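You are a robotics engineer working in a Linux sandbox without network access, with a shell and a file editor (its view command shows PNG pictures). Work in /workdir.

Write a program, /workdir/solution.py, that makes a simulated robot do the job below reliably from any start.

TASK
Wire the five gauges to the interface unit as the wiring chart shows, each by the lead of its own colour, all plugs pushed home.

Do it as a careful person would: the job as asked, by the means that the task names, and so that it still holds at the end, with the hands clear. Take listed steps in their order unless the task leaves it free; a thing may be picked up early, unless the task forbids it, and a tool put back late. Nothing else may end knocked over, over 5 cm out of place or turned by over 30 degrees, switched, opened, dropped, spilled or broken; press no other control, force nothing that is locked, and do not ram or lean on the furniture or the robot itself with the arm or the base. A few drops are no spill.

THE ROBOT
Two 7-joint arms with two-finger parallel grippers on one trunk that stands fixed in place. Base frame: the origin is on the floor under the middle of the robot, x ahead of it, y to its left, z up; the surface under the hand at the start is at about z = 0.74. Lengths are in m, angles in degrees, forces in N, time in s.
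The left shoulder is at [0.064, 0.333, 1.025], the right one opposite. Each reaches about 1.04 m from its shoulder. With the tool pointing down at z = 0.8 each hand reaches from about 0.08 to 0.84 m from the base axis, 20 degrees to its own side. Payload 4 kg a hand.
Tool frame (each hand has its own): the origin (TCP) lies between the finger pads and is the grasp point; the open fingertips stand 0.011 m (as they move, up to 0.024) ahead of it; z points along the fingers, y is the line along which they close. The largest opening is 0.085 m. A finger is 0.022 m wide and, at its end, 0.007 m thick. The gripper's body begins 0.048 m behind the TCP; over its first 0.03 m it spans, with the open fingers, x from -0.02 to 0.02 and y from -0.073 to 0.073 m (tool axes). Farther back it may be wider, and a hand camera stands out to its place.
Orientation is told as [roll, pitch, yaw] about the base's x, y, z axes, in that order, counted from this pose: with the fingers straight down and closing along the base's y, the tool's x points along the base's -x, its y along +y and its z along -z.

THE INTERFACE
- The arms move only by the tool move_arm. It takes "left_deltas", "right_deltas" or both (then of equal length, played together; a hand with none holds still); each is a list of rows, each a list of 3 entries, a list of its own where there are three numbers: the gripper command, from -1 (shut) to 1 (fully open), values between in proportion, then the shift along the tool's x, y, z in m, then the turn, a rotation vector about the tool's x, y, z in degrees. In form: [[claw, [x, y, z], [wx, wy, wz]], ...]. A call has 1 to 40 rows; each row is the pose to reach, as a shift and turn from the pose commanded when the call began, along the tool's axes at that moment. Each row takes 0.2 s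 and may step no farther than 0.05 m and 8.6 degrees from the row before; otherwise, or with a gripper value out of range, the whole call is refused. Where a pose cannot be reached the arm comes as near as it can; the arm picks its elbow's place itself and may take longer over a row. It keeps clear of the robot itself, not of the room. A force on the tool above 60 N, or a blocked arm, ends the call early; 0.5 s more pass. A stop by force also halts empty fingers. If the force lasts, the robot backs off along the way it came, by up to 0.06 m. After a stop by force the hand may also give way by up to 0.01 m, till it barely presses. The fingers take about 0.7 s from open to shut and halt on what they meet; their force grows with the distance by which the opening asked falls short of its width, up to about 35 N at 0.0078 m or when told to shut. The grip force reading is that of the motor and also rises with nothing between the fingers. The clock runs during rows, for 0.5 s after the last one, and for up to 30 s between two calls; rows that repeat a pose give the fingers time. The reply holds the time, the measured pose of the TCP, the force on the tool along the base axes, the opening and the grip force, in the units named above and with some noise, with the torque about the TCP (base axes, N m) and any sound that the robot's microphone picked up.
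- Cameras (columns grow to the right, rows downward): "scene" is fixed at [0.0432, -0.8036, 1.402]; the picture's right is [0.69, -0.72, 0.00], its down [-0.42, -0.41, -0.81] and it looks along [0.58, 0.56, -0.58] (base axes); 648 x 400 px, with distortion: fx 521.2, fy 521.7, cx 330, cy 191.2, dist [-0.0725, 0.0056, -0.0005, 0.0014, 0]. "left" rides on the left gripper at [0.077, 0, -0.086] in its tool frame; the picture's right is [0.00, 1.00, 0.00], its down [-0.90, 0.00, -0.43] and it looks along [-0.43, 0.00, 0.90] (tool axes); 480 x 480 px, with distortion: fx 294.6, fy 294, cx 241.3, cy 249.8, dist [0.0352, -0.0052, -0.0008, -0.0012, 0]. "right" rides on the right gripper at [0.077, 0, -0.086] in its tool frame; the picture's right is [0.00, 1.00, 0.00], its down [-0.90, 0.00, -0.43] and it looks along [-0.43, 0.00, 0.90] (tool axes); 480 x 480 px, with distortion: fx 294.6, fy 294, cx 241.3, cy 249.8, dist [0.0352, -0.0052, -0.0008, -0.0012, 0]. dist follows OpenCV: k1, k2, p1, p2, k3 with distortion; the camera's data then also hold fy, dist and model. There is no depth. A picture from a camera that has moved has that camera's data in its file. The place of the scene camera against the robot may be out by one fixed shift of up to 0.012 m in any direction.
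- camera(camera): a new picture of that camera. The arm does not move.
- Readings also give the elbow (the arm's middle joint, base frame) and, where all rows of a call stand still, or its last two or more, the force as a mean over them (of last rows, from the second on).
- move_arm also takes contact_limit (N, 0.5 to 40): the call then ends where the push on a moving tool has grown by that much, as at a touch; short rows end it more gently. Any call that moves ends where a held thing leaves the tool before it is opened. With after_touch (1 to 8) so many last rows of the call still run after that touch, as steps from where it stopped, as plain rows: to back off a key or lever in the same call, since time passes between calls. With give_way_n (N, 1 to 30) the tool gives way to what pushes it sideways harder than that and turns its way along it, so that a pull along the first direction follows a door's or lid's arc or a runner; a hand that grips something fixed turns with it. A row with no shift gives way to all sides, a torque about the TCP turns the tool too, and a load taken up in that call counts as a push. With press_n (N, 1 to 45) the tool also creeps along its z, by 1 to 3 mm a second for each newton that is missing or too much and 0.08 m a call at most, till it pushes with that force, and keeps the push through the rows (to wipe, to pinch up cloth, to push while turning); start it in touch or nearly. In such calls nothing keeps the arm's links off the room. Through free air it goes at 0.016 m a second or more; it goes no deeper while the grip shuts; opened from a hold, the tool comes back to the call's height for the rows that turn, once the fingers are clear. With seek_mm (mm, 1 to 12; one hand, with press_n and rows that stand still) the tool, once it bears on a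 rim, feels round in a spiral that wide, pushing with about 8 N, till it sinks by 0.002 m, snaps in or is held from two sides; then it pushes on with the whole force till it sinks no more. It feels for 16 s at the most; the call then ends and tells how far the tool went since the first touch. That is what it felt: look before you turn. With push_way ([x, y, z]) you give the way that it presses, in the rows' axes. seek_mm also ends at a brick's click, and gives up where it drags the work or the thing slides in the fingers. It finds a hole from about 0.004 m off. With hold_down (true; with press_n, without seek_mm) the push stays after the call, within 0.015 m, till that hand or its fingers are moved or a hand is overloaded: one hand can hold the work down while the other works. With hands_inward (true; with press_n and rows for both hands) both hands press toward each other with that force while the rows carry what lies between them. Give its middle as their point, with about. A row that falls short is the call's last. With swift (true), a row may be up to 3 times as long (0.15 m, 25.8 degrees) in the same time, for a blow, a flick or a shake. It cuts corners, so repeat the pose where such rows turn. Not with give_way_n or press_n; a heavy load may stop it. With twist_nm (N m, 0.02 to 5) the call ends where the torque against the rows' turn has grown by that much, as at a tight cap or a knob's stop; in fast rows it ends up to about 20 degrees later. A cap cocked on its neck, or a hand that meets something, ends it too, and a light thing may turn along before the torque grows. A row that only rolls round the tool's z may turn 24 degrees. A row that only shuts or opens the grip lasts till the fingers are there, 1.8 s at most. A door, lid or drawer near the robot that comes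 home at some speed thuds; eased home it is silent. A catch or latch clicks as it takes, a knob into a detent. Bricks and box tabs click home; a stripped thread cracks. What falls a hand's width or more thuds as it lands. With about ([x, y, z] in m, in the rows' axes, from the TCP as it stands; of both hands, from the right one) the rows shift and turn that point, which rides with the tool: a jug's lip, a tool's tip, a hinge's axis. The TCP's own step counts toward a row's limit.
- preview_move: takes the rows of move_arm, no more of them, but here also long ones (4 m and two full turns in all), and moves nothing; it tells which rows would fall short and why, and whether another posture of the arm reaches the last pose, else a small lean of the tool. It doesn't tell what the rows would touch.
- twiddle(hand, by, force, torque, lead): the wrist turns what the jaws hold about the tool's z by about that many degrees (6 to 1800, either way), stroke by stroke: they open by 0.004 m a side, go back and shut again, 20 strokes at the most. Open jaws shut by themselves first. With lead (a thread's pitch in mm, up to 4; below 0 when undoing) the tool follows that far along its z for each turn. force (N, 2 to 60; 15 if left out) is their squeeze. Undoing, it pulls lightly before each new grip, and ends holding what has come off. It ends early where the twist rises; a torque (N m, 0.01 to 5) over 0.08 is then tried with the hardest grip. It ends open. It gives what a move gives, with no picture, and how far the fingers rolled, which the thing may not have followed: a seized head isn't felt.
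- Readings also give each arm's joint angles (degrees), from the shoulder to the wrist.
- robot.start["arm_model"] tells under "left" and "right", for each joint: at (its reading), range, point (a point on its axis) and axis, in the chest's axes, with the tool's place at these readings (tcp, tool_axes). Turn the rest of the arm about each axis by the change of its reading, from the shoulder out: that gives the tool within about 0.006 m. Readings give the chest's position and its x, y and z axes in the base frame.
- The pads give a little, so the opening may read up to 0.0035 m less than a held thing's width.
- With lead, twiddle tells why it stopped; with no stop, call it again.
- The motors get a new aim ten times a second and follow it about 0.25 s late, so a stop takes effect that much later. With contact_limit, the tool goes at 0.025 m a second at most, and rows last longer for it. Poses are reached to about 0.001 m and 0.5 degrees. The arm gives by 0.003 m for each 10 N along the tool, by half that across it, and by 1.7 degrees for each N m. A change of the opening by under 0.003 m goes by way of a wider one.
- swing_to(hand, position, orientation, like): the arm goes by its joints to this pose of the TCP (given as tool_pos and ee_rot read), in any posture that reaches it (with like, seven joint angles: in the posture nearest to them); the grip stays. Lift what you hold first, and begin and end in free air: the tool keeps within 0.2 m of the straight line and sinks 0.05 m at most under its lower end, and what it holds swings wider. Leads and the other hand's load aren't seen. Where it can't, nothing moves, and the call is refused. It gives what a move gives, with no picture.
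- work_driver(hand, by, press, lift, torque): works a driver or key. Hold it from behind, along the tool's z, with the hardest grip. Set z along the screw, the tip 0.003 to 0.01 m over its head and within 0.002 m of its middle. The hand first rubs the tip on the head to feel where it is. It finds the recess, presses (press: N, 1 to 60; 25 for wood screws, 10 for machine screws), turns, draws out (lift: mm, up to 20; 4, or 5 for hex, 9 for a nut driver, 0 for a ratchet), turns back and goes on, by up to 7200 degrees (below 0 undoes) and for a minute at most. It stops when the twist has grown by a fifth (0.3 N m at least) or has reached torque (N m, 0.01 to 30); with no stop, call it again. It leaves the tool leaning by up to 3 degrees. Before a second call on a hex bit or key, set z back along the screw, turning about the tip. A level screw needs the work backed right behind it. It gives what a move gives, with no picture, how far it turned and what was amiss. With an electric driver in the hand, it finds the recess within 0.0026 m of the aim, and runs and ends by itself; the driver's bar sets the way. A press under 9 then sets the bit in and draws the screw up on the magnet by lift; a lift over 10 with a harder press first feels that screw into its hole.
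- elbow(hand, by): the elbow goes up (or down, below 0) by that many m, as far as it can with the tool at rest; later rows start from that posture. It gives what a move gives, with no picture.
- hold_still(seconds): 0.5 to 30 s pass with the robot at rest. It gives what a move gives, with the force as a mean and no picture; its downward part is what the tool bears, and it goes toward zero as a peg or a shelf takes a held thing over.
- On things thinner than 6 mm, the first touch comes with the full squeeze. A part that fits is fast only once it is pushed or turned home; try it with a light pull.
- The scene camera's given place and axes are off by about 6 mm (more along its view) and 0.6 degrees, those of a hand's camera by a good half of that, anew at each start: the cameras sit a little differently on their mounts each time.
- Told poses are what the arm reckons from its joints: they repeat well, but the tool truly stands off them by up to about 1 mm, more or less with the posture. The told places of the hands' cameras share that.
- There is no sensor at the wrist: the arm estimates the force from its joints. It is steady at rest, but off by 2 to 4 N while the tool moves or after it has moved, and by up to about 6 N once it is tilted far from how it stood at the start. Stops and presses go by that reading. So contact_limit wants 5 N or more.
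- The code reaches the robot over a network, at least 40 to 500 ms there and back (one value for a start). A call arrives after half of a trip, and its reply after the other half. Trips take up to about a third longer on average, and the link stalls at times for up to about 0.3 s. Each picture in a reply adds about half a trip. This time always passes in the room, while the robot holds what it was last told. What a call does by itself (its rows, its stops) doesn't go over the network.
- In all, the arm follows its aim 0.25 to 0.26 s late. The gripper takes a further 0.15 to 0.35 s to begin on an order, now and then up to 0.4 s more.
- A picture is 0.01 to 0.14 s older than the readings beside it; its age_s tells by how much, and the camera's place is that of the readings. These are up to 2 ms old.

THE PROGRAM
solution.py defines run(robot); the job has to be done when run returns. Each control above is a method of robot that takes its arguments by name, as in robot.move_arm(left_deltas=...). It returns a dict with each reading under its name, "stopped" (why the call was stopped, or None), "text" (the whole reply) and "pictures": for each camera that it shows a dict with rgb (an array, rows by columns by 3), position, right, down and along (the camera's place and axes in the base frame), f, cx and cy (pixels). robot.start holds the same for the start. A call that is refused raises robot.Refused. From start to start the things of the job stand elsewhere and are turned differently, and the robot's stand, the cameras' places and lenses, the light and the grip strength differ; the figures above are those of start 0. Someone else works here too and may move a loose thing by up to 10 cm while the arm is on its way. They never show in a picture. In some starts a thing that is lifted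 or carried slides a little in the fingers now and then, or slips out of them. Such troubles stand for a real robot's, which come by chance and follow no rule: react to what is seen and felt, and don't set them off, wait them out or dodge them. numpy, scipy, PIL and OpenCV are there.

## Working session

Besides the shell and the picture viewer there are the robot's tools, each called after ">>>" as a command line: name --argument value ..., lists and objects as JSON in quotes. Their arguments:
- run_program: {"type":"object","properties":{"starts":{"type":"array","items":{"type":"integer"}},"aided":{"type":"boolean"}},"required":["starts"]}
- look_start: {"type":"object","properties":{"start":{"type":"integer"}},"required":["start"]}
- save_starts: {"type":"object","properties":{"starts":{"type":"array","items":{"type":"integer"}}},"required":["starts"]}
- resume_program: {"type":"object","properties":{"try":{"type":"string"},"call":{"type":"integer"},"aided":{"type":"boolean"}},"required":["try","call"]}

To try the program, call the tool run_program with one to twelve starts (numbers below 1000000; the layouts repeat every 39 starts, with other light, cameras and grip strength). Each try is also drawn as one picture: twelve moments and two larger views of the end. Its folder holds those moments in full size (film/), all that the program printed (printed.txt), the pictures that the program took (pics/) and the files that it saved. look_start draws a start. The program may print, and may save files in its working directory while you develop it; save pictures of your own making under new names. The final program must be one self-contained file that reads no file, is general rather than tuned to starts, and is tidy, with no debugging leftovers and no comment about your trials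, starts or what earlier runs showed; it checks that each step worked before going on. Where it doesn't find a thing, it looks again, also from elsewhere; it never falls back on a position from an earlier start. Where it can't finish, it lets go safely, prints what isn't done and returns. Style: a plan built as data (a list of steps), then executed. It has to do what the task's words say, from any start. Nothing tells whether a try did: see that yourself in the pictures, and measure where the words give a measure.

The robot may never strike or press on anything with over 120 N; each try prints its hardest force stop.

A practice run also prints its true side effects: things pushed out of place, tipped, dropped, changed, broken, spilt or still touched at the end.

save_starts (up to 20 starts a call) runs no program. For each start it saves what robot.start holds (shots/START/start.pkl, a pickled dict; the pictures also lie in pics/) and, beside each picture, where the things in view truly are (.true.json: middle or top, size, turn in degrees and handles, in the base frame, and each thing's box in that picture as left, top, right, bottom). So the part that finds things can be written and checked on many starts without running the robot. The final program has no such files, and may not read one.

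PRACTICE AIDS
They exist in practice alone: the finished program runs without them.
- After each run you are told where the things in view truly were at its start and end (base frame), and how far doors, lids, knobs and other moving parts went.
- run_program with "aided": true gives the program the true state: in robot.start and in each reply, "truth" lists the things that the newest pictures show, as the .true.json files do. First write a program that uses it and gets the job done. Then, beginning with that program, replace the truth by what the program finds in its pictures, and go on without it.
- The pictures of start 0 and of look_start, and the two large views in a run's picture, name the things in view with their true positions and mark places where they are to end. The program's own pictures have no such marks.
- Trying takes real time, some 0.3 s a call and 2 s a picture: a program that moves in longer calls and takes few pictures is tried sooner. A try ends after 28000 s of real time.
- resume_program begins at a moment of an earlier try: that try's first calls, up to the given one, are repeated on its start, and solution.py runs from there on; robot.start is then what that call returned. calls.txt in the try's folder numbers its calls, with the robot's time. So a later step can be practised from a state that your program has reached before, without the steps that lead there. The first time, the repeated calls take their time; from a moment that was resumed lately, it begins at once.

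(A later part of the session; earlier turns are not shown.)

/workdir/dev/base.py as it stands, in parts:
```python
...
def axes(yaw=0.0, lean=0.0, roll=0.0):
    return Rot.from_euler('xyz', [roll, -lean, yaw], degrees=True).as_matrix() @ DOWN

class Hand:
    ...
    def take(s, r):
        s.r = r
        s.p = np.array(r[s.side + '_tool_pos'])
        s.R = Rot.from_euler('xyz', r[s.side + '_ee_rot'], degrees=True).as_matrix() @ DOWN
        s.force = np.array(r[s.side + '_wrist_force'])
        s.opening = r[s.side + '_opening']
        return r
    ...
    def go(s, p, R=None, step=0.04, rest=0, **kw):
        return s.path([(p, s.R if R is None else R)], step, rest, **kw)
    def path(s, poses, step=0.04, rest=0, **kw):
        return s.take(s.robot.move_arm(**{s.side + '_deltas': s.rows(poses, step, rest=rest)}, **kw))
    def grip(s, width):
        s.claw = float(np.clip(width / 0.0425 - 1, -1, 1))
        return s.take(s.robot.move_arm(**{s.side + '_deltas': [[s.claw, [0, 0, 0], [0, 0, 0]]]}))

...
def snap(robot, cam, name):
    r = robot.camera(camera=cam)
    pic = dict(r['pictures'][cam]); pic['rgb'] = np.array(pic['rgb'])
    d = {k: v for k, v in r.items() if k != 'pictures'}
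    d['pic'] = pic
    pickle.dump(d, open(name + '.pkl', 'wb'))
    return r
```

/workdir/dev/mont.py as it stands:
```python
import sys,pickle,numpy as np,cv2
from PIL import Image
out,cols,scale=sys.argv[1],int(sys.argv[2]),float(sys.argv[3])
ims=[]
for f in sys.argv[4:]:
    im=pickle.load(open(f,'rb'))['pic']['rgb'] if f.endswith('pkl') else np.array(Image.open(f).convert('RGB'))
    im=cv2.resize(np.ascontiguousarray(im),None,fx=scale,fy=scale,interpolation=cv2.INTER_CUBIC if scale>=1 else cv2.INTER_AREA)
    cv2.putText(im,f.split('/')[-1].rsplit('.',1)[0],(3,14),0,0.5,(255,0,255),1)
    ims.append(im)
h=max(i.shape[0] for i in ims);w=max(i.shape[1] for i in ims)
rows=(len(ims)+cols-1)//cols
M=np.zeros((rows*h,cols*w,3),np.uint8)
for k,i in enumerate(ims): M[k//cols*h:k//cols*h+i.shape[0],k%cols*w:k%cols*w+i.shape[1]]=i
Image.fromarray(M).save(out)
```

View /workdir/v/m.png

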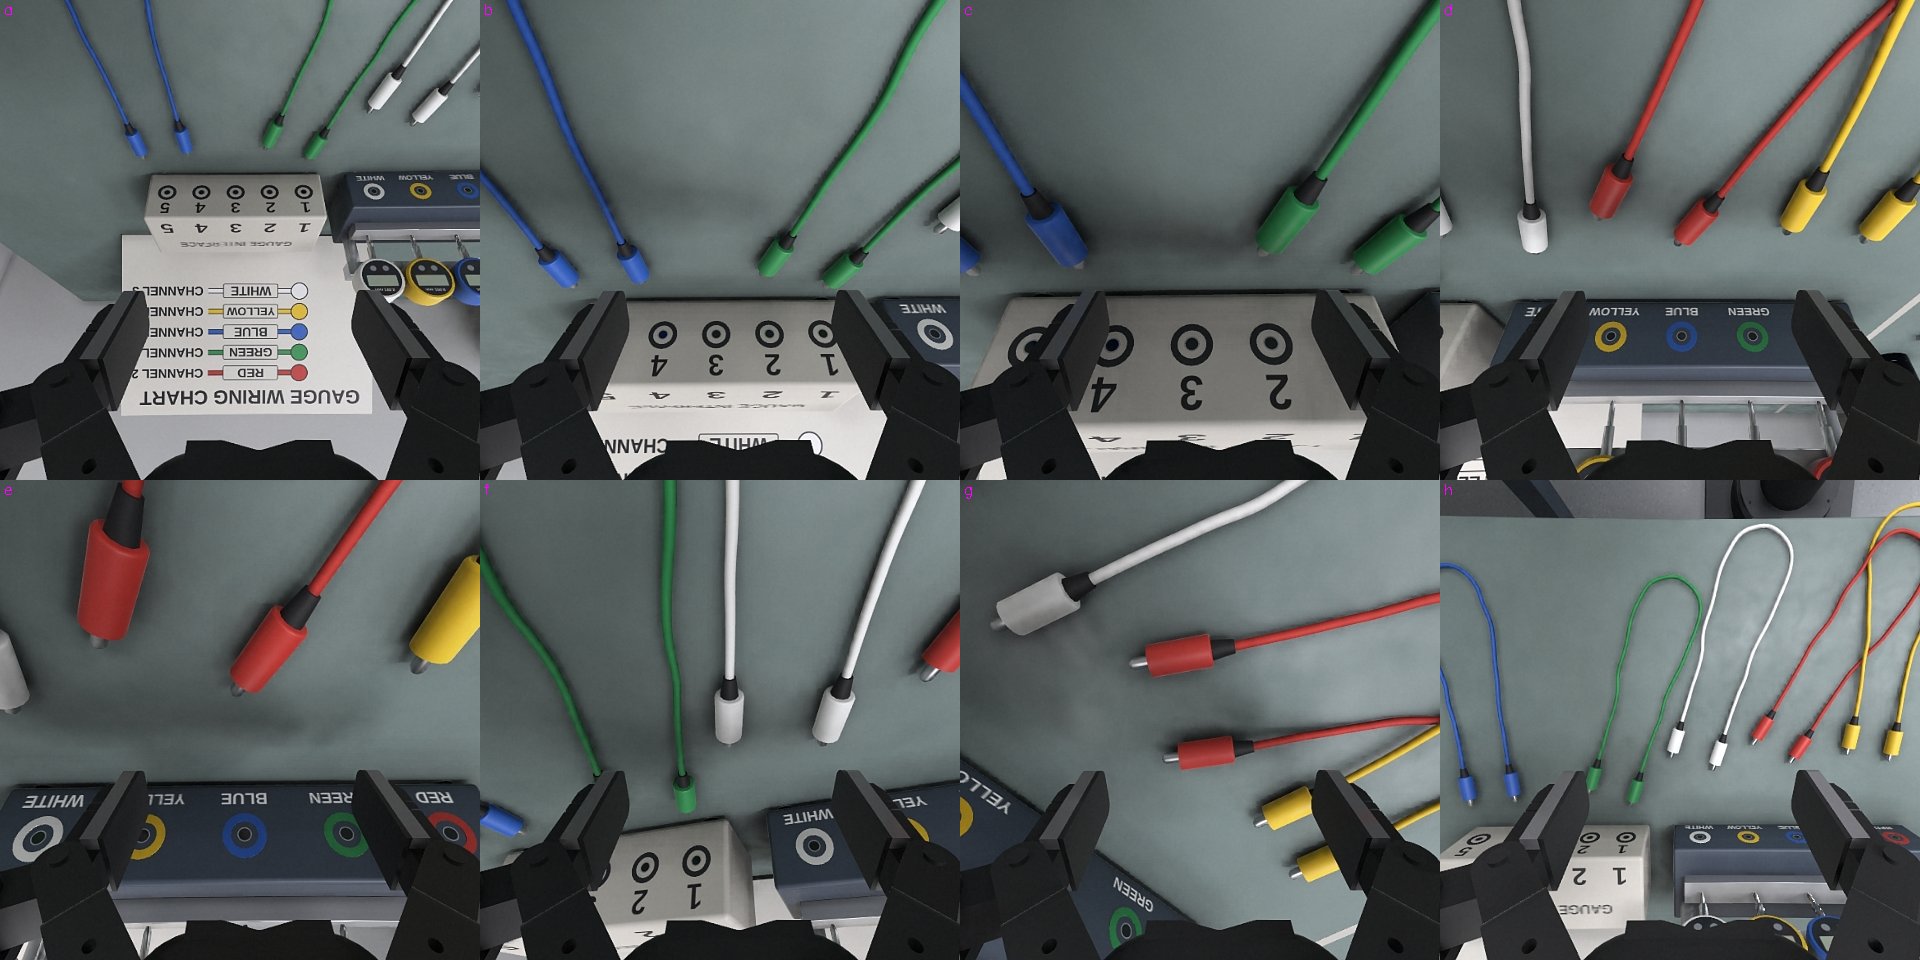

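```bash
cd /workdir; head -1 runs/004_start0/printed.txt | cut -c380-900; python3 - <<'EOF'
import pickle,numpy as np,cv2
from PIL import Image
def L(n): return pickle.load(open(f'runs/004_start0/{n}.pkl','rb'))['pic']['rgb']
def crop(n,x,y,w,h,s): return cv2.resize(L(n)[y:y+h,x:x+w],None,fx=s,fy=s,interpolation=cv2.INTER_CUBIC)
a=crop('g',160,135,150,80,6); b=crop('c',180,305,150,80,6); c=crop('e',130,315,150,80,6); d=crop('cs',300,110,225,120,4)
Image.fromarray(np.vstack([np.hstack([a,b]),np.hstack([c,d])])).save('v/m.png')
EOF
```

```text
out the tool's z of", 'chest position', 'chest axes', 'truth', 'pictures']) dict_keys([]) <class 'dict'>
```

View /workdir/v/m.png

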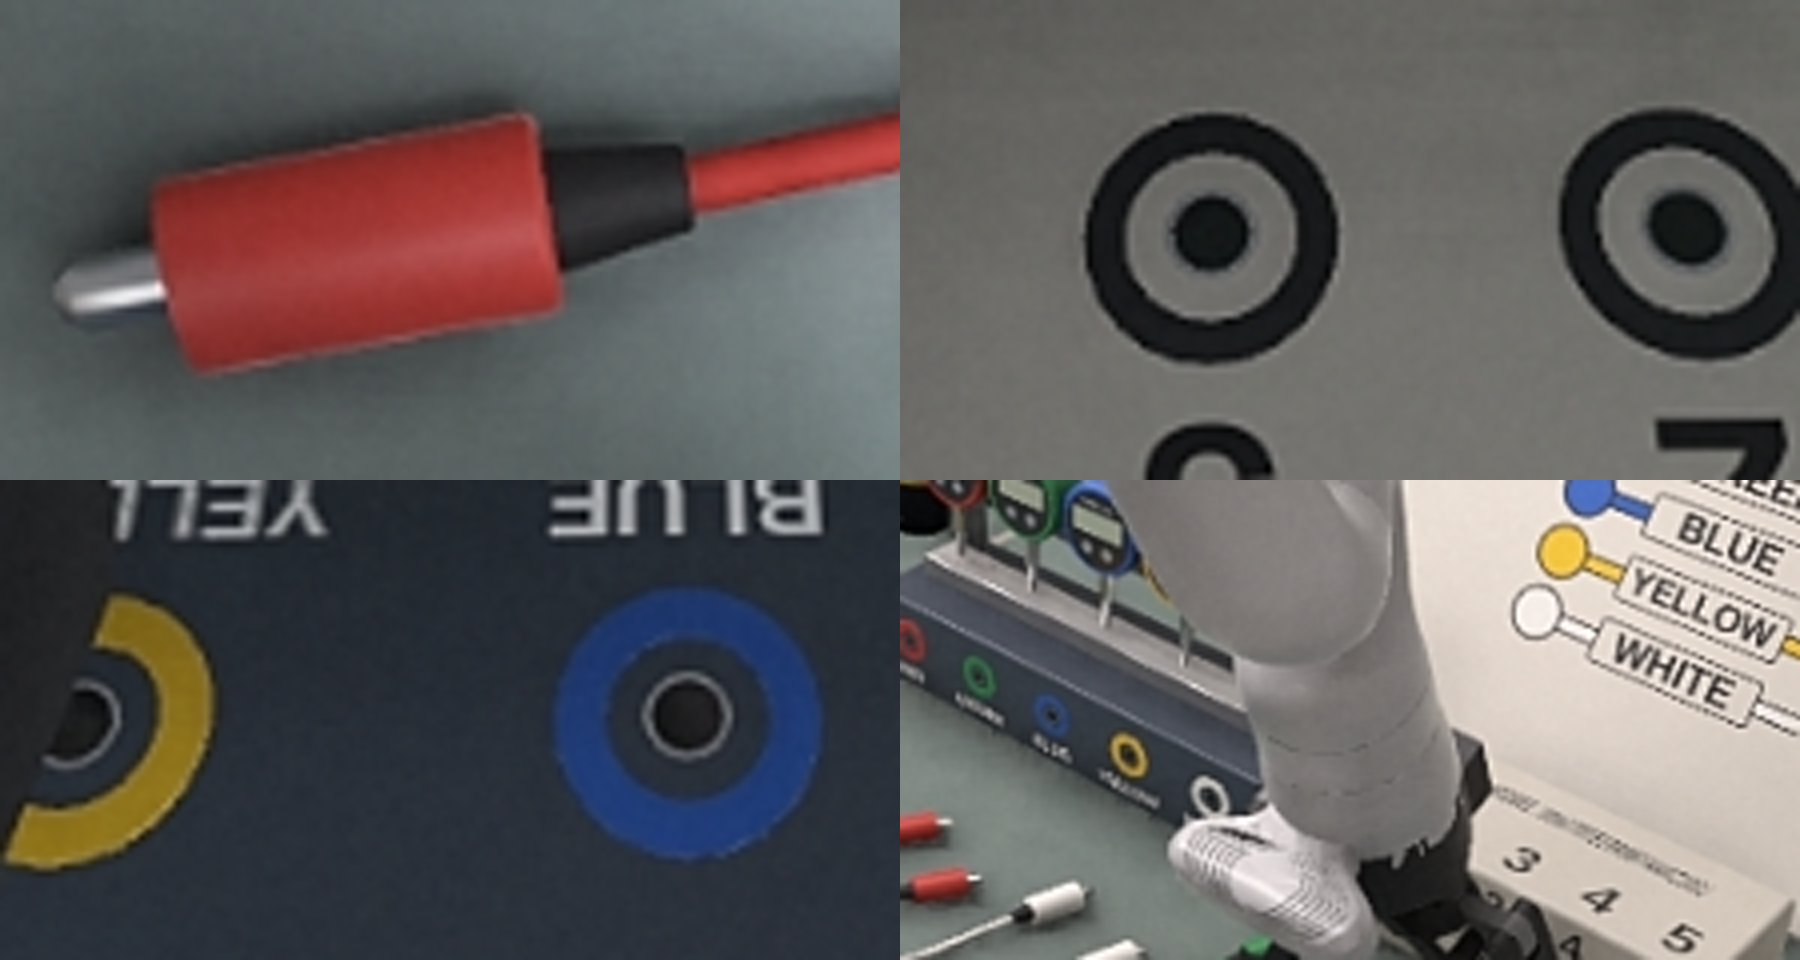

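View /workdir/runs/004_start0/film.png

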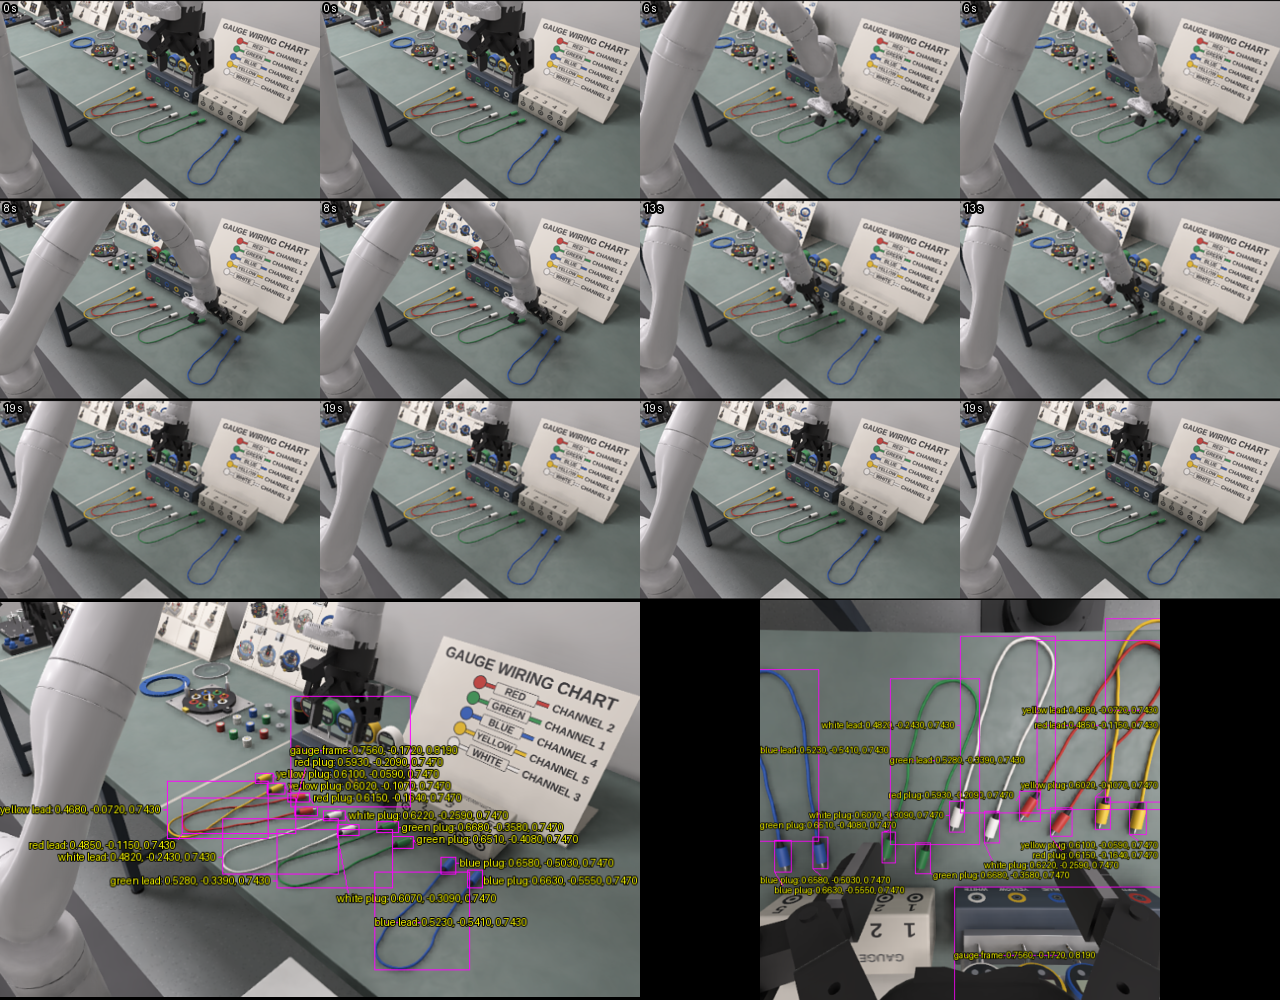

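```bash
cd /workdir; cat > dev/cam.py <<'EOF'
import pickle,numpy as np,cv2
class View:
    def __init__(s,pic):
        s.rgb=pic['rgb']; s.p=np.array(pic['position'],float)
        s.R=np.array([pic['right'],pic['down'],pic['along']],float).T
        s.K=np.array([[pic['f'],0,pic['cx']],[0,pic.get('fy',pic['f']),pic['cy']],[0,0,1.]]); s.d=np.array(pic.get('dist',np.zeros(5)),float)
    def ray(s,uv):
        n=cv2.undistortPoints(np.array(uv,float).reshape(-1,1,2),s.K,s.d).reshape(-1,2)
        d=np.c_[n,np.ones(len(n))]@s.R.T
        return d/np.linalg.norm(d,axis=1)[:,None]
    def px(s,P):
        c=(np.array(P,float).reshape(-1,3)-s.p)@s.R
        return cv2.projectPoints(c,np.zeros(3),np.zeros(3),s.K,s.d)[0].reshape(-1,2)
    def hit(s,uv,ax,val):
        d=s.ray(uv); return s.p+d*((val-s.p[ax])/d[:,ax])[:,None]
def load(f): return View(pickle.load(open(f,'rb'))['pic'])
def tri(obs):
    A=np.zeros((3,3));b=np.zeros(3)
    for v,uv in obs:
        d=v.ray(uv)[0];M=np.eye(3)-np.outer(d,d);A+=M;b+=M@v.p
    P=np.linalg.solve(A,b); return P,[np.round(v.px(P)[0]-uv,2) for v,uv in obs]
EOF
python3 - <<'EOF'
import sys; sys.path.insert(0,'dev')
from cam import *
np.set_printoptions(precision=4,suppress=True)
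V={n:load(f'runs/004_start0/{n}.pkl') for n in 'abcdefgh'}
print(tri([(V['a'],(235.5,192)),(V['b'],(235.5,334)),(V['c'],(180+312/6-.5,305+234/6-.5))]))
print(tri([(V['a'],(269.5,192)),(V['b'],(289,334)),(V['c'],(180+787/6-.5,305+229/6-.5))]))
print(tri([(V['a'],(467,189.5)),(V['d'],(241.5,336)),(V['e'],(130+688/6-.5,315+235/6-.5))]))
print(V['a'].hit([(167.5,192),(201.5,192),(235.5,192),(269.5,192),(303.5,191.5),(373.5,191),(420.5,190.5),(467,189.5)],0,0.714))
print(V['c'].hit([(180+x/6-.5,305+236/6-.5) for x in (185,226,274,350,398,439)],0,0.714))
print(V['e'].hit([(130+x/6-.5,315+236/6-.5) for x in (555,607,642,650,726,733,770,821)],0,0.714))
P=V['g'].hit([(160+x/6-.5,135+y/6-.5) for x,y in ((55,293),(172,278),(550,208),(692,187))],2,0.747);print(P,np.linalg.norm(np.diff(P,axis=0),axis=1))
EOF
```

```text
(array([ 0.7071, -0.4455,  0.7729]), [array([ 0.06, -0.01]), array([0.1 , 0.31]), array([-0.33, -0.45])])
(array([ 0.7076, -0.4053,  0.7725]), [array([-0.13,  0.06]), array([-0.1,  0.1]), array([ 0.42, -0.28])])
(array([ 0.7102, -0.1694,  0.7704]), [array([1.3 , 2.24]), array([-1.03, -1.8 ]), array([-0.85, -2.85])])
[[ 0.714  -0.5282  0.7676]
 [ 0.714  -0.4871  0.7672]
 [ 0.714  -0.4458  0.767 ]
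 [ 0.714  -0.4043  0.7668]
 [ 0.714  -0.3628  0.766 ]
 [ 0.714  -0.2778  0.7653]
 [ 0.714  -0.2214  0.7648]
 [ 0.714  -0.1659  0.7637]]
[[ 0.714  -0.4567  0.7705]
 [ 0.714  -0.4531  0.7705]
 [ 0.714  -0.4489  0.7705]
 [ 0.714  -0.4423  0.7706]
 [ 0.714  -0.4381  0.7706]
 [ 0.714  -0.4345  0.7706]]
[[ 0.714  -0.181   0.7706]
 [ 0.714  -0.1763  0.7706]
 [ 0.714  -0.1731  0.7706]
 [ 0.714  -0.1724  0.7706]
 [ 0.714  -0.1654  0.7707]
 [ 0.714  -0.1648  0.7707]
 [ 0.714  -0.1614  0.7707]
 [ 0.714  -0.1568  0.7707]]
[[ 0.6081 -0.2216  0.747 ]
 [ 0.6009 -0.217   0.747 ]
 [ 0.5768 -0.2034  0.747 ]
 [ 0.5682 -0.1981  0.747 ]] [0.0086 0.0276 0.0101]
```

```bash
cd /workdir; cat > dev/t_ring.py <<'EOF'
import sys; sys.path.insert(0,'dev')
from cam import *
from scipy.optimize import least_squares
from scipy.spatial.transform import Rotation as Rot
from scipy import ndimage as ndi
np.set_printoptions(precision=4,suppress=True,linewidth=150)
def sample(v,P):
    uv=v.px(P.reshape(-1,3))
    return np.stack([ndi.map_coordinates(v.rgb[...,c].astype(float),[uv[:,1],uv[:,0]],order=1,cval=np.nan) for c in range(3)],-1).reshape(P.shape)
def ring(v,C,ri,ro):
    C=np.array(C,float); a=np.linspace(0,2*np.pi,32,endpoint=False); D=np.c_[0*a,np.cos(a),np.sin(a)]
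    g=np.arange(-8,8.1,1)*1e-3; G=np.array([[0,y,z] for y in g for z in g])
    S=[sample(v,C+G[:,None]+D[None]*r) for r in (0.0052,(ri+ro)/2,ro+0.002)]
    d1=S[1]-S[0]; d2=S[1]-S[2]; m=(d1+d2).mean(1); m/=np.linalg.norm(m,axis=1)[:,None]+1e-9
    sc=np.nan_to_num(np.percentile(np.minimum((d1*m[:,None]).sum(-1),(d2*m[:,None]).sum(-1)),15,axis=1))
    k=sc.argmax()
    if sc[k]<15: return None
    C=C+G[k]; m=m[k]
    for it in range(2):
        r=np.arange(0.004,0.0145,0.0001)
        p=sample(v,C+D[:,None]*r[None,:,None])@m
        gr=ndi.gaussian_filter1d(p,4,axis=1,order=1)
        ein=r[np.argmax(np.where(abs(r-ri)<0.002,gr,-9),1)]; eout=r[np.argmin(np.where(abs(r-ro)<0.002,gr,9),1)]
        f=least_squares(lambda q:np.r_[ein*1e3-q[2]-D[:,1:]@q[:2],eout*1e3-q[3]-D[:,1:]@q[:2]],[0,0,ri*1e3,ro*1e3],loss='cauchy',f_scale=0.2)
        C=C+np.r_[0,f.x[:2]]*1e-3
    return v.px(C)[0],f.x[2:]/np.linalg.norm(C-v.p),sc[k]
V={n:load(f'runs/004_start0/{n}.pkl') for n in 'abcdefgh'}
obs=[]
for n,v in V.items():
    for k in range(10):
        C=[0.710,-0.170-(k-2)*0.055,0.771] if k<5 else [0.707,-0.4455-(k-7)*0.04,0.7725]
        r=ring(v,C,0.007,0.0115 if k<5 else 0.0105)
        if r: obs.append((n,k,r[0],r[1])); 
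def pts(q):
    P=[]
    for b in range(2):
        x,y,z,yaw,pitch=q[6+5*b:11+5*b]
        P+=[[x+(k-2)*pitch*np.sin(yaw),y-(k-2)*pitch*np.cos(yaw),z] for k in range(5)]
    return np.array(P)
import copy
def corr(v,q):
    w=copy.copy(v); w.p=v.p+v.R@q[:3]; w.R=v.R@Rot.from_rotvec(q[3:6]).as_matrix(); w.K=v.K.copy(); w.K[0,0]*=1+q[16]; w.K[1,1]*=1+q[16]; return w
def res(q,fs):
    P=pts(q); return np.r_[np.concatenate([corr(V[n],q).px(P[k])[0]-uv for n,k,uv,_ in obs])/0.4,q[:3]/0.004,q[3:6]/0.007,q[16]/fs]
for fs in (1e-5,0.02):
    f=least_squares(res,[0]*6+[0.71,-0.17,0.771,0,0.055,0.707,-0.4455,0.7725,0,0.04,0],x_scale=1e-3,args=(fs,))
    print(f.x,np.std(f.fun)*0.4)
P=pts(f.x)
for (n,k,uv,rr),e in zip(obs,f.fun[:-7].reshape(-1,2)*0.4): print(n,k,uv.round(1),e.round(2),(rr*np.linalg.norm(P[k]-corr(V[n],f.x).p)).round(2))
EOF
python3 dev/t_ring.py
```

```text
[-0.0055  0.0019 -0.0008 -0.0118 -0.0013  0.0085  0.7145 -0.1751  0.7748 -0.0035  0.0551  0.7137 -0.4517  0.7747 -0.0025  0.0411 -0.    ] 0.19477492652108186
[-0.0054  0.0019 -0.0005 -0.0118 -0.0015  0.0085  0.7146 -0.175   0.7748 -0.0033  0.0551  0.7138 -0.4517  0.7747 -0.0024  0.0411 -0.0011] 0.19356107102799824
a 2 [467.3 189.6] [-0.07  0.26] [ 7.2 12.1]
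a 3 [420.  190.2] [0.03 0.25] [ 7.31 12.16]
a 4 [373.6 190.8] [-0.11  0.07] [ 7.26 12.21]
a 5 [303.3 191.4] [-0.13 -0.  ] [ 7.41 10.99]
a 6 [269.2 191.7] [-0.17 -0.01] [ 7.47 10.97]
a 7 [235.2 191.8] [-0.2  -0.03] [ 7.39 10.96]
a 8 [201.  191.9] [-0.16 -0.03] [ 7.43 10.88]
a 9 [166.7 192. ] [-0.2  -0.06] [ 7.38 10.96]
b 4 [454.4 333.2] [0.32 0.27] [ 7.38 12.15]
b 6 [289.  333.3] [ 0.19 -0.02] [ 7.43 11.  ]
b 7 [235.7 333.7] [ 0.24 -0.08] [ 7.43 10.95]
b 8 [182.5 334.2] [ 0.23 -0.15] [ 7.43 10.97]
c 6 [310.5 342.7] [-0.05  0.24] [ 7.44 11.02]
c 7 [231.4 343.5] [0.02 0.13] [ 7.43 11.01]
d 1 [312.1 335.8] [-0.15 -0.38] [ 7.39 12.12]
d 2 [241.3 335.6] [ 0.03 -0.34] [ 7.29 12.09]
d 3 [170.4 335.7] [ 0.01 -0.19] [ 7.32 12.11]
e 1 [346.1 353.3] [-0.1  -0.05] [ 7.36 12.05]
e 2 [244.2 353.9] [0.06 0.  ] [ 7.35 12.11]
e 4 [ 37.9 357.4] [-0.02  0.19] [ 7.28 12.08]
f 4 [333.9 365.3] [-0.31 -0.09] [ 7.34 12.14]
f 5 [215.9 380. ] [-0.14 -0.14] [ 7.44 11.04]
f 6 [164.9 386.7] [-0.03 -0.12] [ 7.45 11.04]
h 0 [455. 357.] [0.22 0.13] [ 7.16 12.4 ]
h 3 [307.8 356.3] [0.15 0.04] [ 7.17 12.39]
h 4 [259.6 356.4] [ 0.1  -0.01] [ 7.08 12.37]
h 5 [185.7 356.8] [0.13 0.  ] [ 7.43 11.11]
h 6 [149.5 357.1] [0.05 0.07] [ 7.45 11.04]
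h 9 [ 38.6 358.8] [-0.06  0.09] [ 7.35 11.15]
```

```bash
cd /workdir; cat > dev/e2.py <<'EOF'
def say(H,tag):
    r=H.r
    extra=[l for l in r['text'].split('\n') if not l.startswith(('left','right','chest','time'))]
    print(tag, r['time'], H.p, r[H.side+'_ee_rot'], 'F',H.force, 'open',H.opening, r[H.side+'_gripper_force'], r['stopped'], extra)
def tr(r,col):
    for t in r['truth']:
        if t['name'] in (col+' plug','gauge frame','interface unit'): print('   ',t['name'],t['centre'],t['yaw'],t['tilt'])
def run(robot):
    R = Hand(robot, 'right'); L = Hand(robot, 'left')
    L.go([0.45, 0.05, 1.05])
    try:
        L.take(robot.swing_to(hand='left',position=[0.67,0.0,0.95],orientation=[0,-20,-80]))
        print(L.r['left_joint angles'])
    except robot.Refused as e: print(e)
    R.claw=0.014/0.0425-1
    R.go([0.60,-0.46,0.79],axes(0,0)); say(R,'above')
    R.go([0.60,-0.46,0.755],axes(0,0),step=0.001,contact_limit=5); say(R,'touch')
    R.take(robot.hold_still(seconds=0.5)); say(R,'still')
    R.go([0.60,-0.46,0.78],axes(0,15)); say(R,'above')
    R.go([0.60,-0.46,0.755],axes(0,15),step=0.001,contact_limit=5); say(R,'touch15')
    R.take(robot.hold_still(seconds=0.5)); say(R,'still')
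    R.go([0.60,-0.46,0.81])
    A=axes(-17,15); d=np.array([np.cos(np.radians(-17)),np.sin(np.radians(-17)),0])
    c=np.array([0.622,-0.259,0.747])+0.001*d
    tip=c-0.001*d; tip[2]=0.7445
    g=tip-0.0235*A[:,2]
    R.claw=0.026/0.0425-1
    R.go(g+[0,0,0.03],A); snap(robot,'right','a')
    R.go(g,A,step=0.005,contact_limit=8); say(R,'down'); snap(robot,'right','b')
    R.grip(0); say(R,'grip'); tr(snap(robot,'right','c'),'white')
    off=R.R.T@(c-R.p); off[1]=0
    R.go(g+[0,0,0.05]); A=axes(0,15)
    S=np.array([0.714,-0.282,0.7745])
    R.go(S-[0.030,0,0]-A@off,A,step=0.02); say(R,'pre');R.go(S-[0.030,0,0]-A@off,A); say(R,'pre'); tr(snap(robot,'right','d'),'white')
    L.path([([0.665,-0.15,0.90],axes(-75,20)),([0.665,-0.17,0.81],axes(-75,20))],contact_limit=10); say(L,'left'); snap(robot,'left','e')
    for k in range(12):
        R.take(robot.move_arm(right_deltas=[[-1,(R.R.T@[0.002 if k else 0.005,0,0]).tolist(),[0,0,0]]]*3)); say(R,'in%d'%k)
        if k in(2,): snap(robot,'left','f')
        if abs(R.force[0])>22: break
    tr(snap(robot,'right','g'),'white'); snap(robot,'left','h')
    for k in range(10):
        R.take(robot.move_arm(right_deltas=[[-1,(R.R.T@[-0.001,0,0]).tolist(),[0,0,0]]]*3)); say(R,'out%d'%k)
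    tr(snap(robot,'right','i'),'white'); snap(robot,'left','j'); snap(robot,'scene','k')
EOF
cat dev/base.py dev/e2.py > solution.py
```

```text
(no output)
```

>>> run_program --starts '[0]' --aided true

```text
start 0: the program ran to its end; ended at 82 s after 49 calls; force stops 0; side effects: wg white lead a is still touched; picture: runs/005_start0/film.png
truly, at the start (base frame, m): yellow lead middle [0.468, -0.072, 0.743]; yellow plug middle [0.61, -0.059, 0.747], turned -96.0 degrees; yellow plug middle [0.602, -0.107, 0.747], turned -96.0 degrees; red lead middle [0.485, -0.115, 0.743]; red plug middle [0.615, -0.164, 0.747], turned -121.0 degrees; red plug middle [0.593, -0.209, 0.747], turned -120.0 degrees; white lead middle [0.482, -0.243, 0.743]; white plug middle [0.622, -0.259, 0.747], turned -107.0 degrees; white plug middle [0.607, -0.309, 0.747], turned -107.0 degrees; green lead middle [0.528, -0.339, 0.743]; green plug middle [0.668, -0.358, 0.747], turned -108.0 degrees; green plug middle [0.651, -0.408, 0.747], turned -108.0 degrees; blue lead middle [0.523, -0.541, 0.743]; blue plug middle [0.658, -0.503, 0.747], turned -85.0 degrees; blue plug middle [0.663, -0.555, 0.747], turned -85.0 degrees
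truly, at the end (base frame, m): yellow lead middle [0.468, -0.072, 0.743]; yellow plug middle [0.61, -0.059, 0.747], turned -96.0 degrees; yellow plug middle [0.602, -0.107, 0.747], turned -96.0 degrees; red lead middle [0.485, -0.115, 0.743]; red plug middle [0.615, -0.164, 0.747], turned -121.0 degrees; red plug middle [0.593, -0.209, 0.747], turned -120.0 degrees; white lead middle [0.537, -0.248, 0.748]; white plug middle [0.7, -0.282, 0.774], turned -90.0 degrees; white plug middle [0.612, -0.314, 0.747], turned -97.0 degrees; green lead middle [0.528, -0.339, 0.743]; green plug middle [0.668, -0.358, 0.747], turned -108.0 degrees; green plug middle [0.651, -0.408, 0.747], turned -108.0 degrees; blue lead middle [0.523, -0.541, 0.743]; blue plug middle [0.658, -0.503, 0.747], turned -85.0 degrees; blue plug middle [0.663, -0.555, 0.747], turned -85.0 degrees; gauge frame middle [0.756, -0.172, 0.819], turned -90.0 degrees
 -20.3, -75.1] F [-1.1  0.4  0.9] open 0.0852 0.0 None []
in0 54.0 [ 0.6821 -0.2823  0.7951] [0.2, -14.9, -0.2] F [-0.3  1.2  1.8] open 0.014 34.7 None []
in1 55.3 [ 0.6839 -0.282   0.7953] [0.2, -14.9, -0.2] F [-0.4  1.4  1.9] open 0.014 34.5 None []
in2 56.5 [ 0.6855 -0.2829  0.7952] [0.1, -14.9, -0.3] F [-0.9 -0.9  1.6] open 0.014 34.6 None []
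in3 58.0 [ 0.6869 -0.2829  0.7951] [0.0, -14.7, 0.0] F [-2.6 -1.5  2.1] open 0.014 34.6 None []
in4 59.2 [ 0.6878 -0.2828  0.7954] [0.0, -14.6, 0.0] F [-3.2 -2.1  3. ] open 0.014 35.0 None []
in5 60.5 [ 0.6892 -0.2827  0.7953] [0.0, -14.5, 0.0] F [-6.2 -2.1  4.1] open 0.014 35.0 None []
in6 61.7 [ 0.6899 -0.2827  0.7955] [0.0, -14.4, -0.1] F [-8.8 -2.2  4.1] open 0.014 34.9 None []
in7 63.0 [ 0.6907 -0.2825  0.7953] [0.0, -14.3, -0.1] F [-11.4  -2.    5.5] open 0.014 35.0 None []
in8 64.2 [ 0.6934 -0.2827  0.7953] [0.0, -14.4, -0.1] F [-8.8 -2.1  4.2] open 0.014 35.3 None ['heard: snap']
in9 65.4 [ 0.6949 -0.2827  0.7952] [0.0, -14.3, 0.0] F [-10.5  -2.5   4.4] open 0.014 34.1 None []
in10 66.7 [ 0.6951 -0.2828  0.7951] [0.0, -14.1, 0.0] F [-13.7  -2.4   5.2] open 0.014 34.4 None []
in11 68.0 [ 0.6953 -0.2828  0.795 ] [0.0, -13.8, 0.0] F [-16.4  -1.9   6.4] open 0.014 35.1 None []
    white plug [0.7, -0.282, 0.774] -90.0 90
    white plug [0.612, -0.314, 0.747] -97.0 90
    gauge frame [0.756, -0.172, 0.819] -90.0 0
out0 69.7 [ 0.6953 -0.2828  0.795 ] [0.0, -13.8, 0.0] F [-16.3  -1.8   6.3] open 0.014 35.2 None []
out1 71.0 [ 0.6953 -0.2828  0.7949] [0.0, -13.9, 0.0] F [-13.9  -1.8   5.4] open 0.014 34.5 None []
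out2 72.2 [ 0.6952 -0.2828  0.7949] [0.0, -14.1, 0.0] F [-10.9  -1.8   4.7] open 0.014 35.1 None []
out3 73.4 [ 0.6952 -0.2828  0.7948] [0.0, -14.2, 0.0] F [-9.4 -1.   4.5] open 0.014 34.7 None []
out4 74.7 [ 0.6951 -0.2828  0.7948] [0.0, -14.2, 0.0] F [-8.  -1.7  4. ] open 0.014 35.0 None []
out5 75.9 [ 0.6951 -0.2828  0.7947] [0.0, -14.4, 0.0] F [-5.3 -1.5  3.5] open 0.014 34.7 None []
out6 77.2 [ 0.695  -0.2828  0.7947] [0.0, -14.5, 0.0] F [-3.9 -0.7  3. ] open 0.014 35.0 None []
out7 78.4 [ 0.695  -0.2828  0.7947] [0.0, -14.6, 0.0] F [-2.5 -1.1  2.5] open 0.014 34.3 None []
out8 79.7 [ 0.6948 -0.2831  0.7948] [0.0, -14.8, 0.0] F [ 0.4 -1.5  1.4] open 0.014 34.6 None []
out9 80.9 [ 0.6947 -0.2831  0.7947] [0.0, -15.0, 0.0] F [ 3.3 -1.4  0.9] open 0.014 34.6 None []
    white plug [0.7, -0.282, 0.774] -90.0 91
    white plug [0.612, -0.314, 0.747] -97.0 90
    gauge frame [0.756, -0.172, 0.819] -90.0 0
```

```bash
cd /workdir; head -22 runs/005_start0/printed.txt | cut -c1-260;python3 dev/mont.py v/m.png 4 1 runs/005_start0/{b,c,d,e,f,g,h}.pkl
```

```text
[29.5, 50.7, 22.9, 50.6, -37.0, 74.5, -107.4]
above 17.6 [ 0.6    -0.4595  0.789 ] [0.0, 0.2, 0.0] F [-0.2  0.4  0.5] open 0.014 0.0 None []
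touch 24.1 [ 0.6003 -0.4604  0.7654] [0.0, 0.1, 0.0] F [0.4 1.  0.7] open 0.014 0.0 stopped in row 29 (right hand): the force on the tool changed by as much as was asked; the commanded pose now lies on the row's line, as far along as the tool got ["stopped in 
still 25.2 [ 0.6005 -0.4604  0.7654] [0.0, 0.1, 0.0] F [0.3 1.  1. ] open 0.014 0.0 None []
above 26.2 [ 0.5994 -0.4594  0.78  ] [0.1, -15.3, 0.1] F [0.5 0.4 0.9] open 0.014 0.1 None []
touch15 30.2 [ 0.5991 -0.4605  0.7676] [0.1, -15.3, 0.1] F [-0.6  1.1  1.8] open 0.014 0.0 stopped in row 16 (right hand): the force on the tool changed by as much as was asked; the commanded pose now lies on the row's line, as far along as the tool got ["stop
still 31.3 [ 0.5993 -0.4605  0.7677] [0.1, -15.3, 0.1] F [-0.2  1.2  1.4] open 0.014 0.0 None []
down 36.5 [ 0.6164 -0.2574  0.7673] [0.3, -14.9, -17.1] F [0.3 2.7 1.7] open 0.026 0.1 None []
grip 38.1 [ 0.6164 -0.2575  0.7677] [0.0, -15.3, -17.1] F [0.3 0.4 1.9] open 0.014 35.3 None []
    white plug [0.622, -0.259, 0.747] -107.0 90
    white plug [0.607, -0.309, 0.747] -107.0 90
    gauge frame [0.756, -0.172, 0.819] -90.0 0
pre 40.8 [ 0.6779 -0.2826  0.7941] [0.1, -14.9, -0.1] F [-0.4  2.1  1.4] open 0.014 34.7 None []
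pre 41.7 [ 0.6772 -0.2819  0.7959] [0.2, -14.9, -0.2] F [0.3 1.9 1.7] open 0.014 35.1 None []
    white plug [0.683, -0.281, 0.775] -90.0 90
    white plug [0.611, -0.312, 0.747] -99.0 90
    gauge frame [0.756, -0.172, 0.819] -90.0 0
left 52.6 [ 0.6649 -0.1707  0.8105] [-0.2, -20.3, -75.1] F [-1.1  0.4  0.9] open 0.0852 0.0 None []
in0 54.0 [ 0.6821 -0.2823  0.7951] [0.2, -14.9, -0.2] F [-0.3  1.2  1.8] open 0.014 34.7 None []
in1 55.3 [ 0.6839 -0.282   0.7953] [0.2, -14.9, -0.2] F [-0.4  1.4  1.9] open 0.014 34.5 None []
in2 56.5 [ 0.6855 -0.2829  0.7952] [0.1, -14.9, -0.3] F [-0.9 -0.9  1.6] open 0.014 34.6 None []
in3 58.0 [ 0.6869 -0.2829  0.7951] [0.0, -14.7, 0.0] F [-2.6 -1.5  2.1] open 0.014 34.6 None []
```

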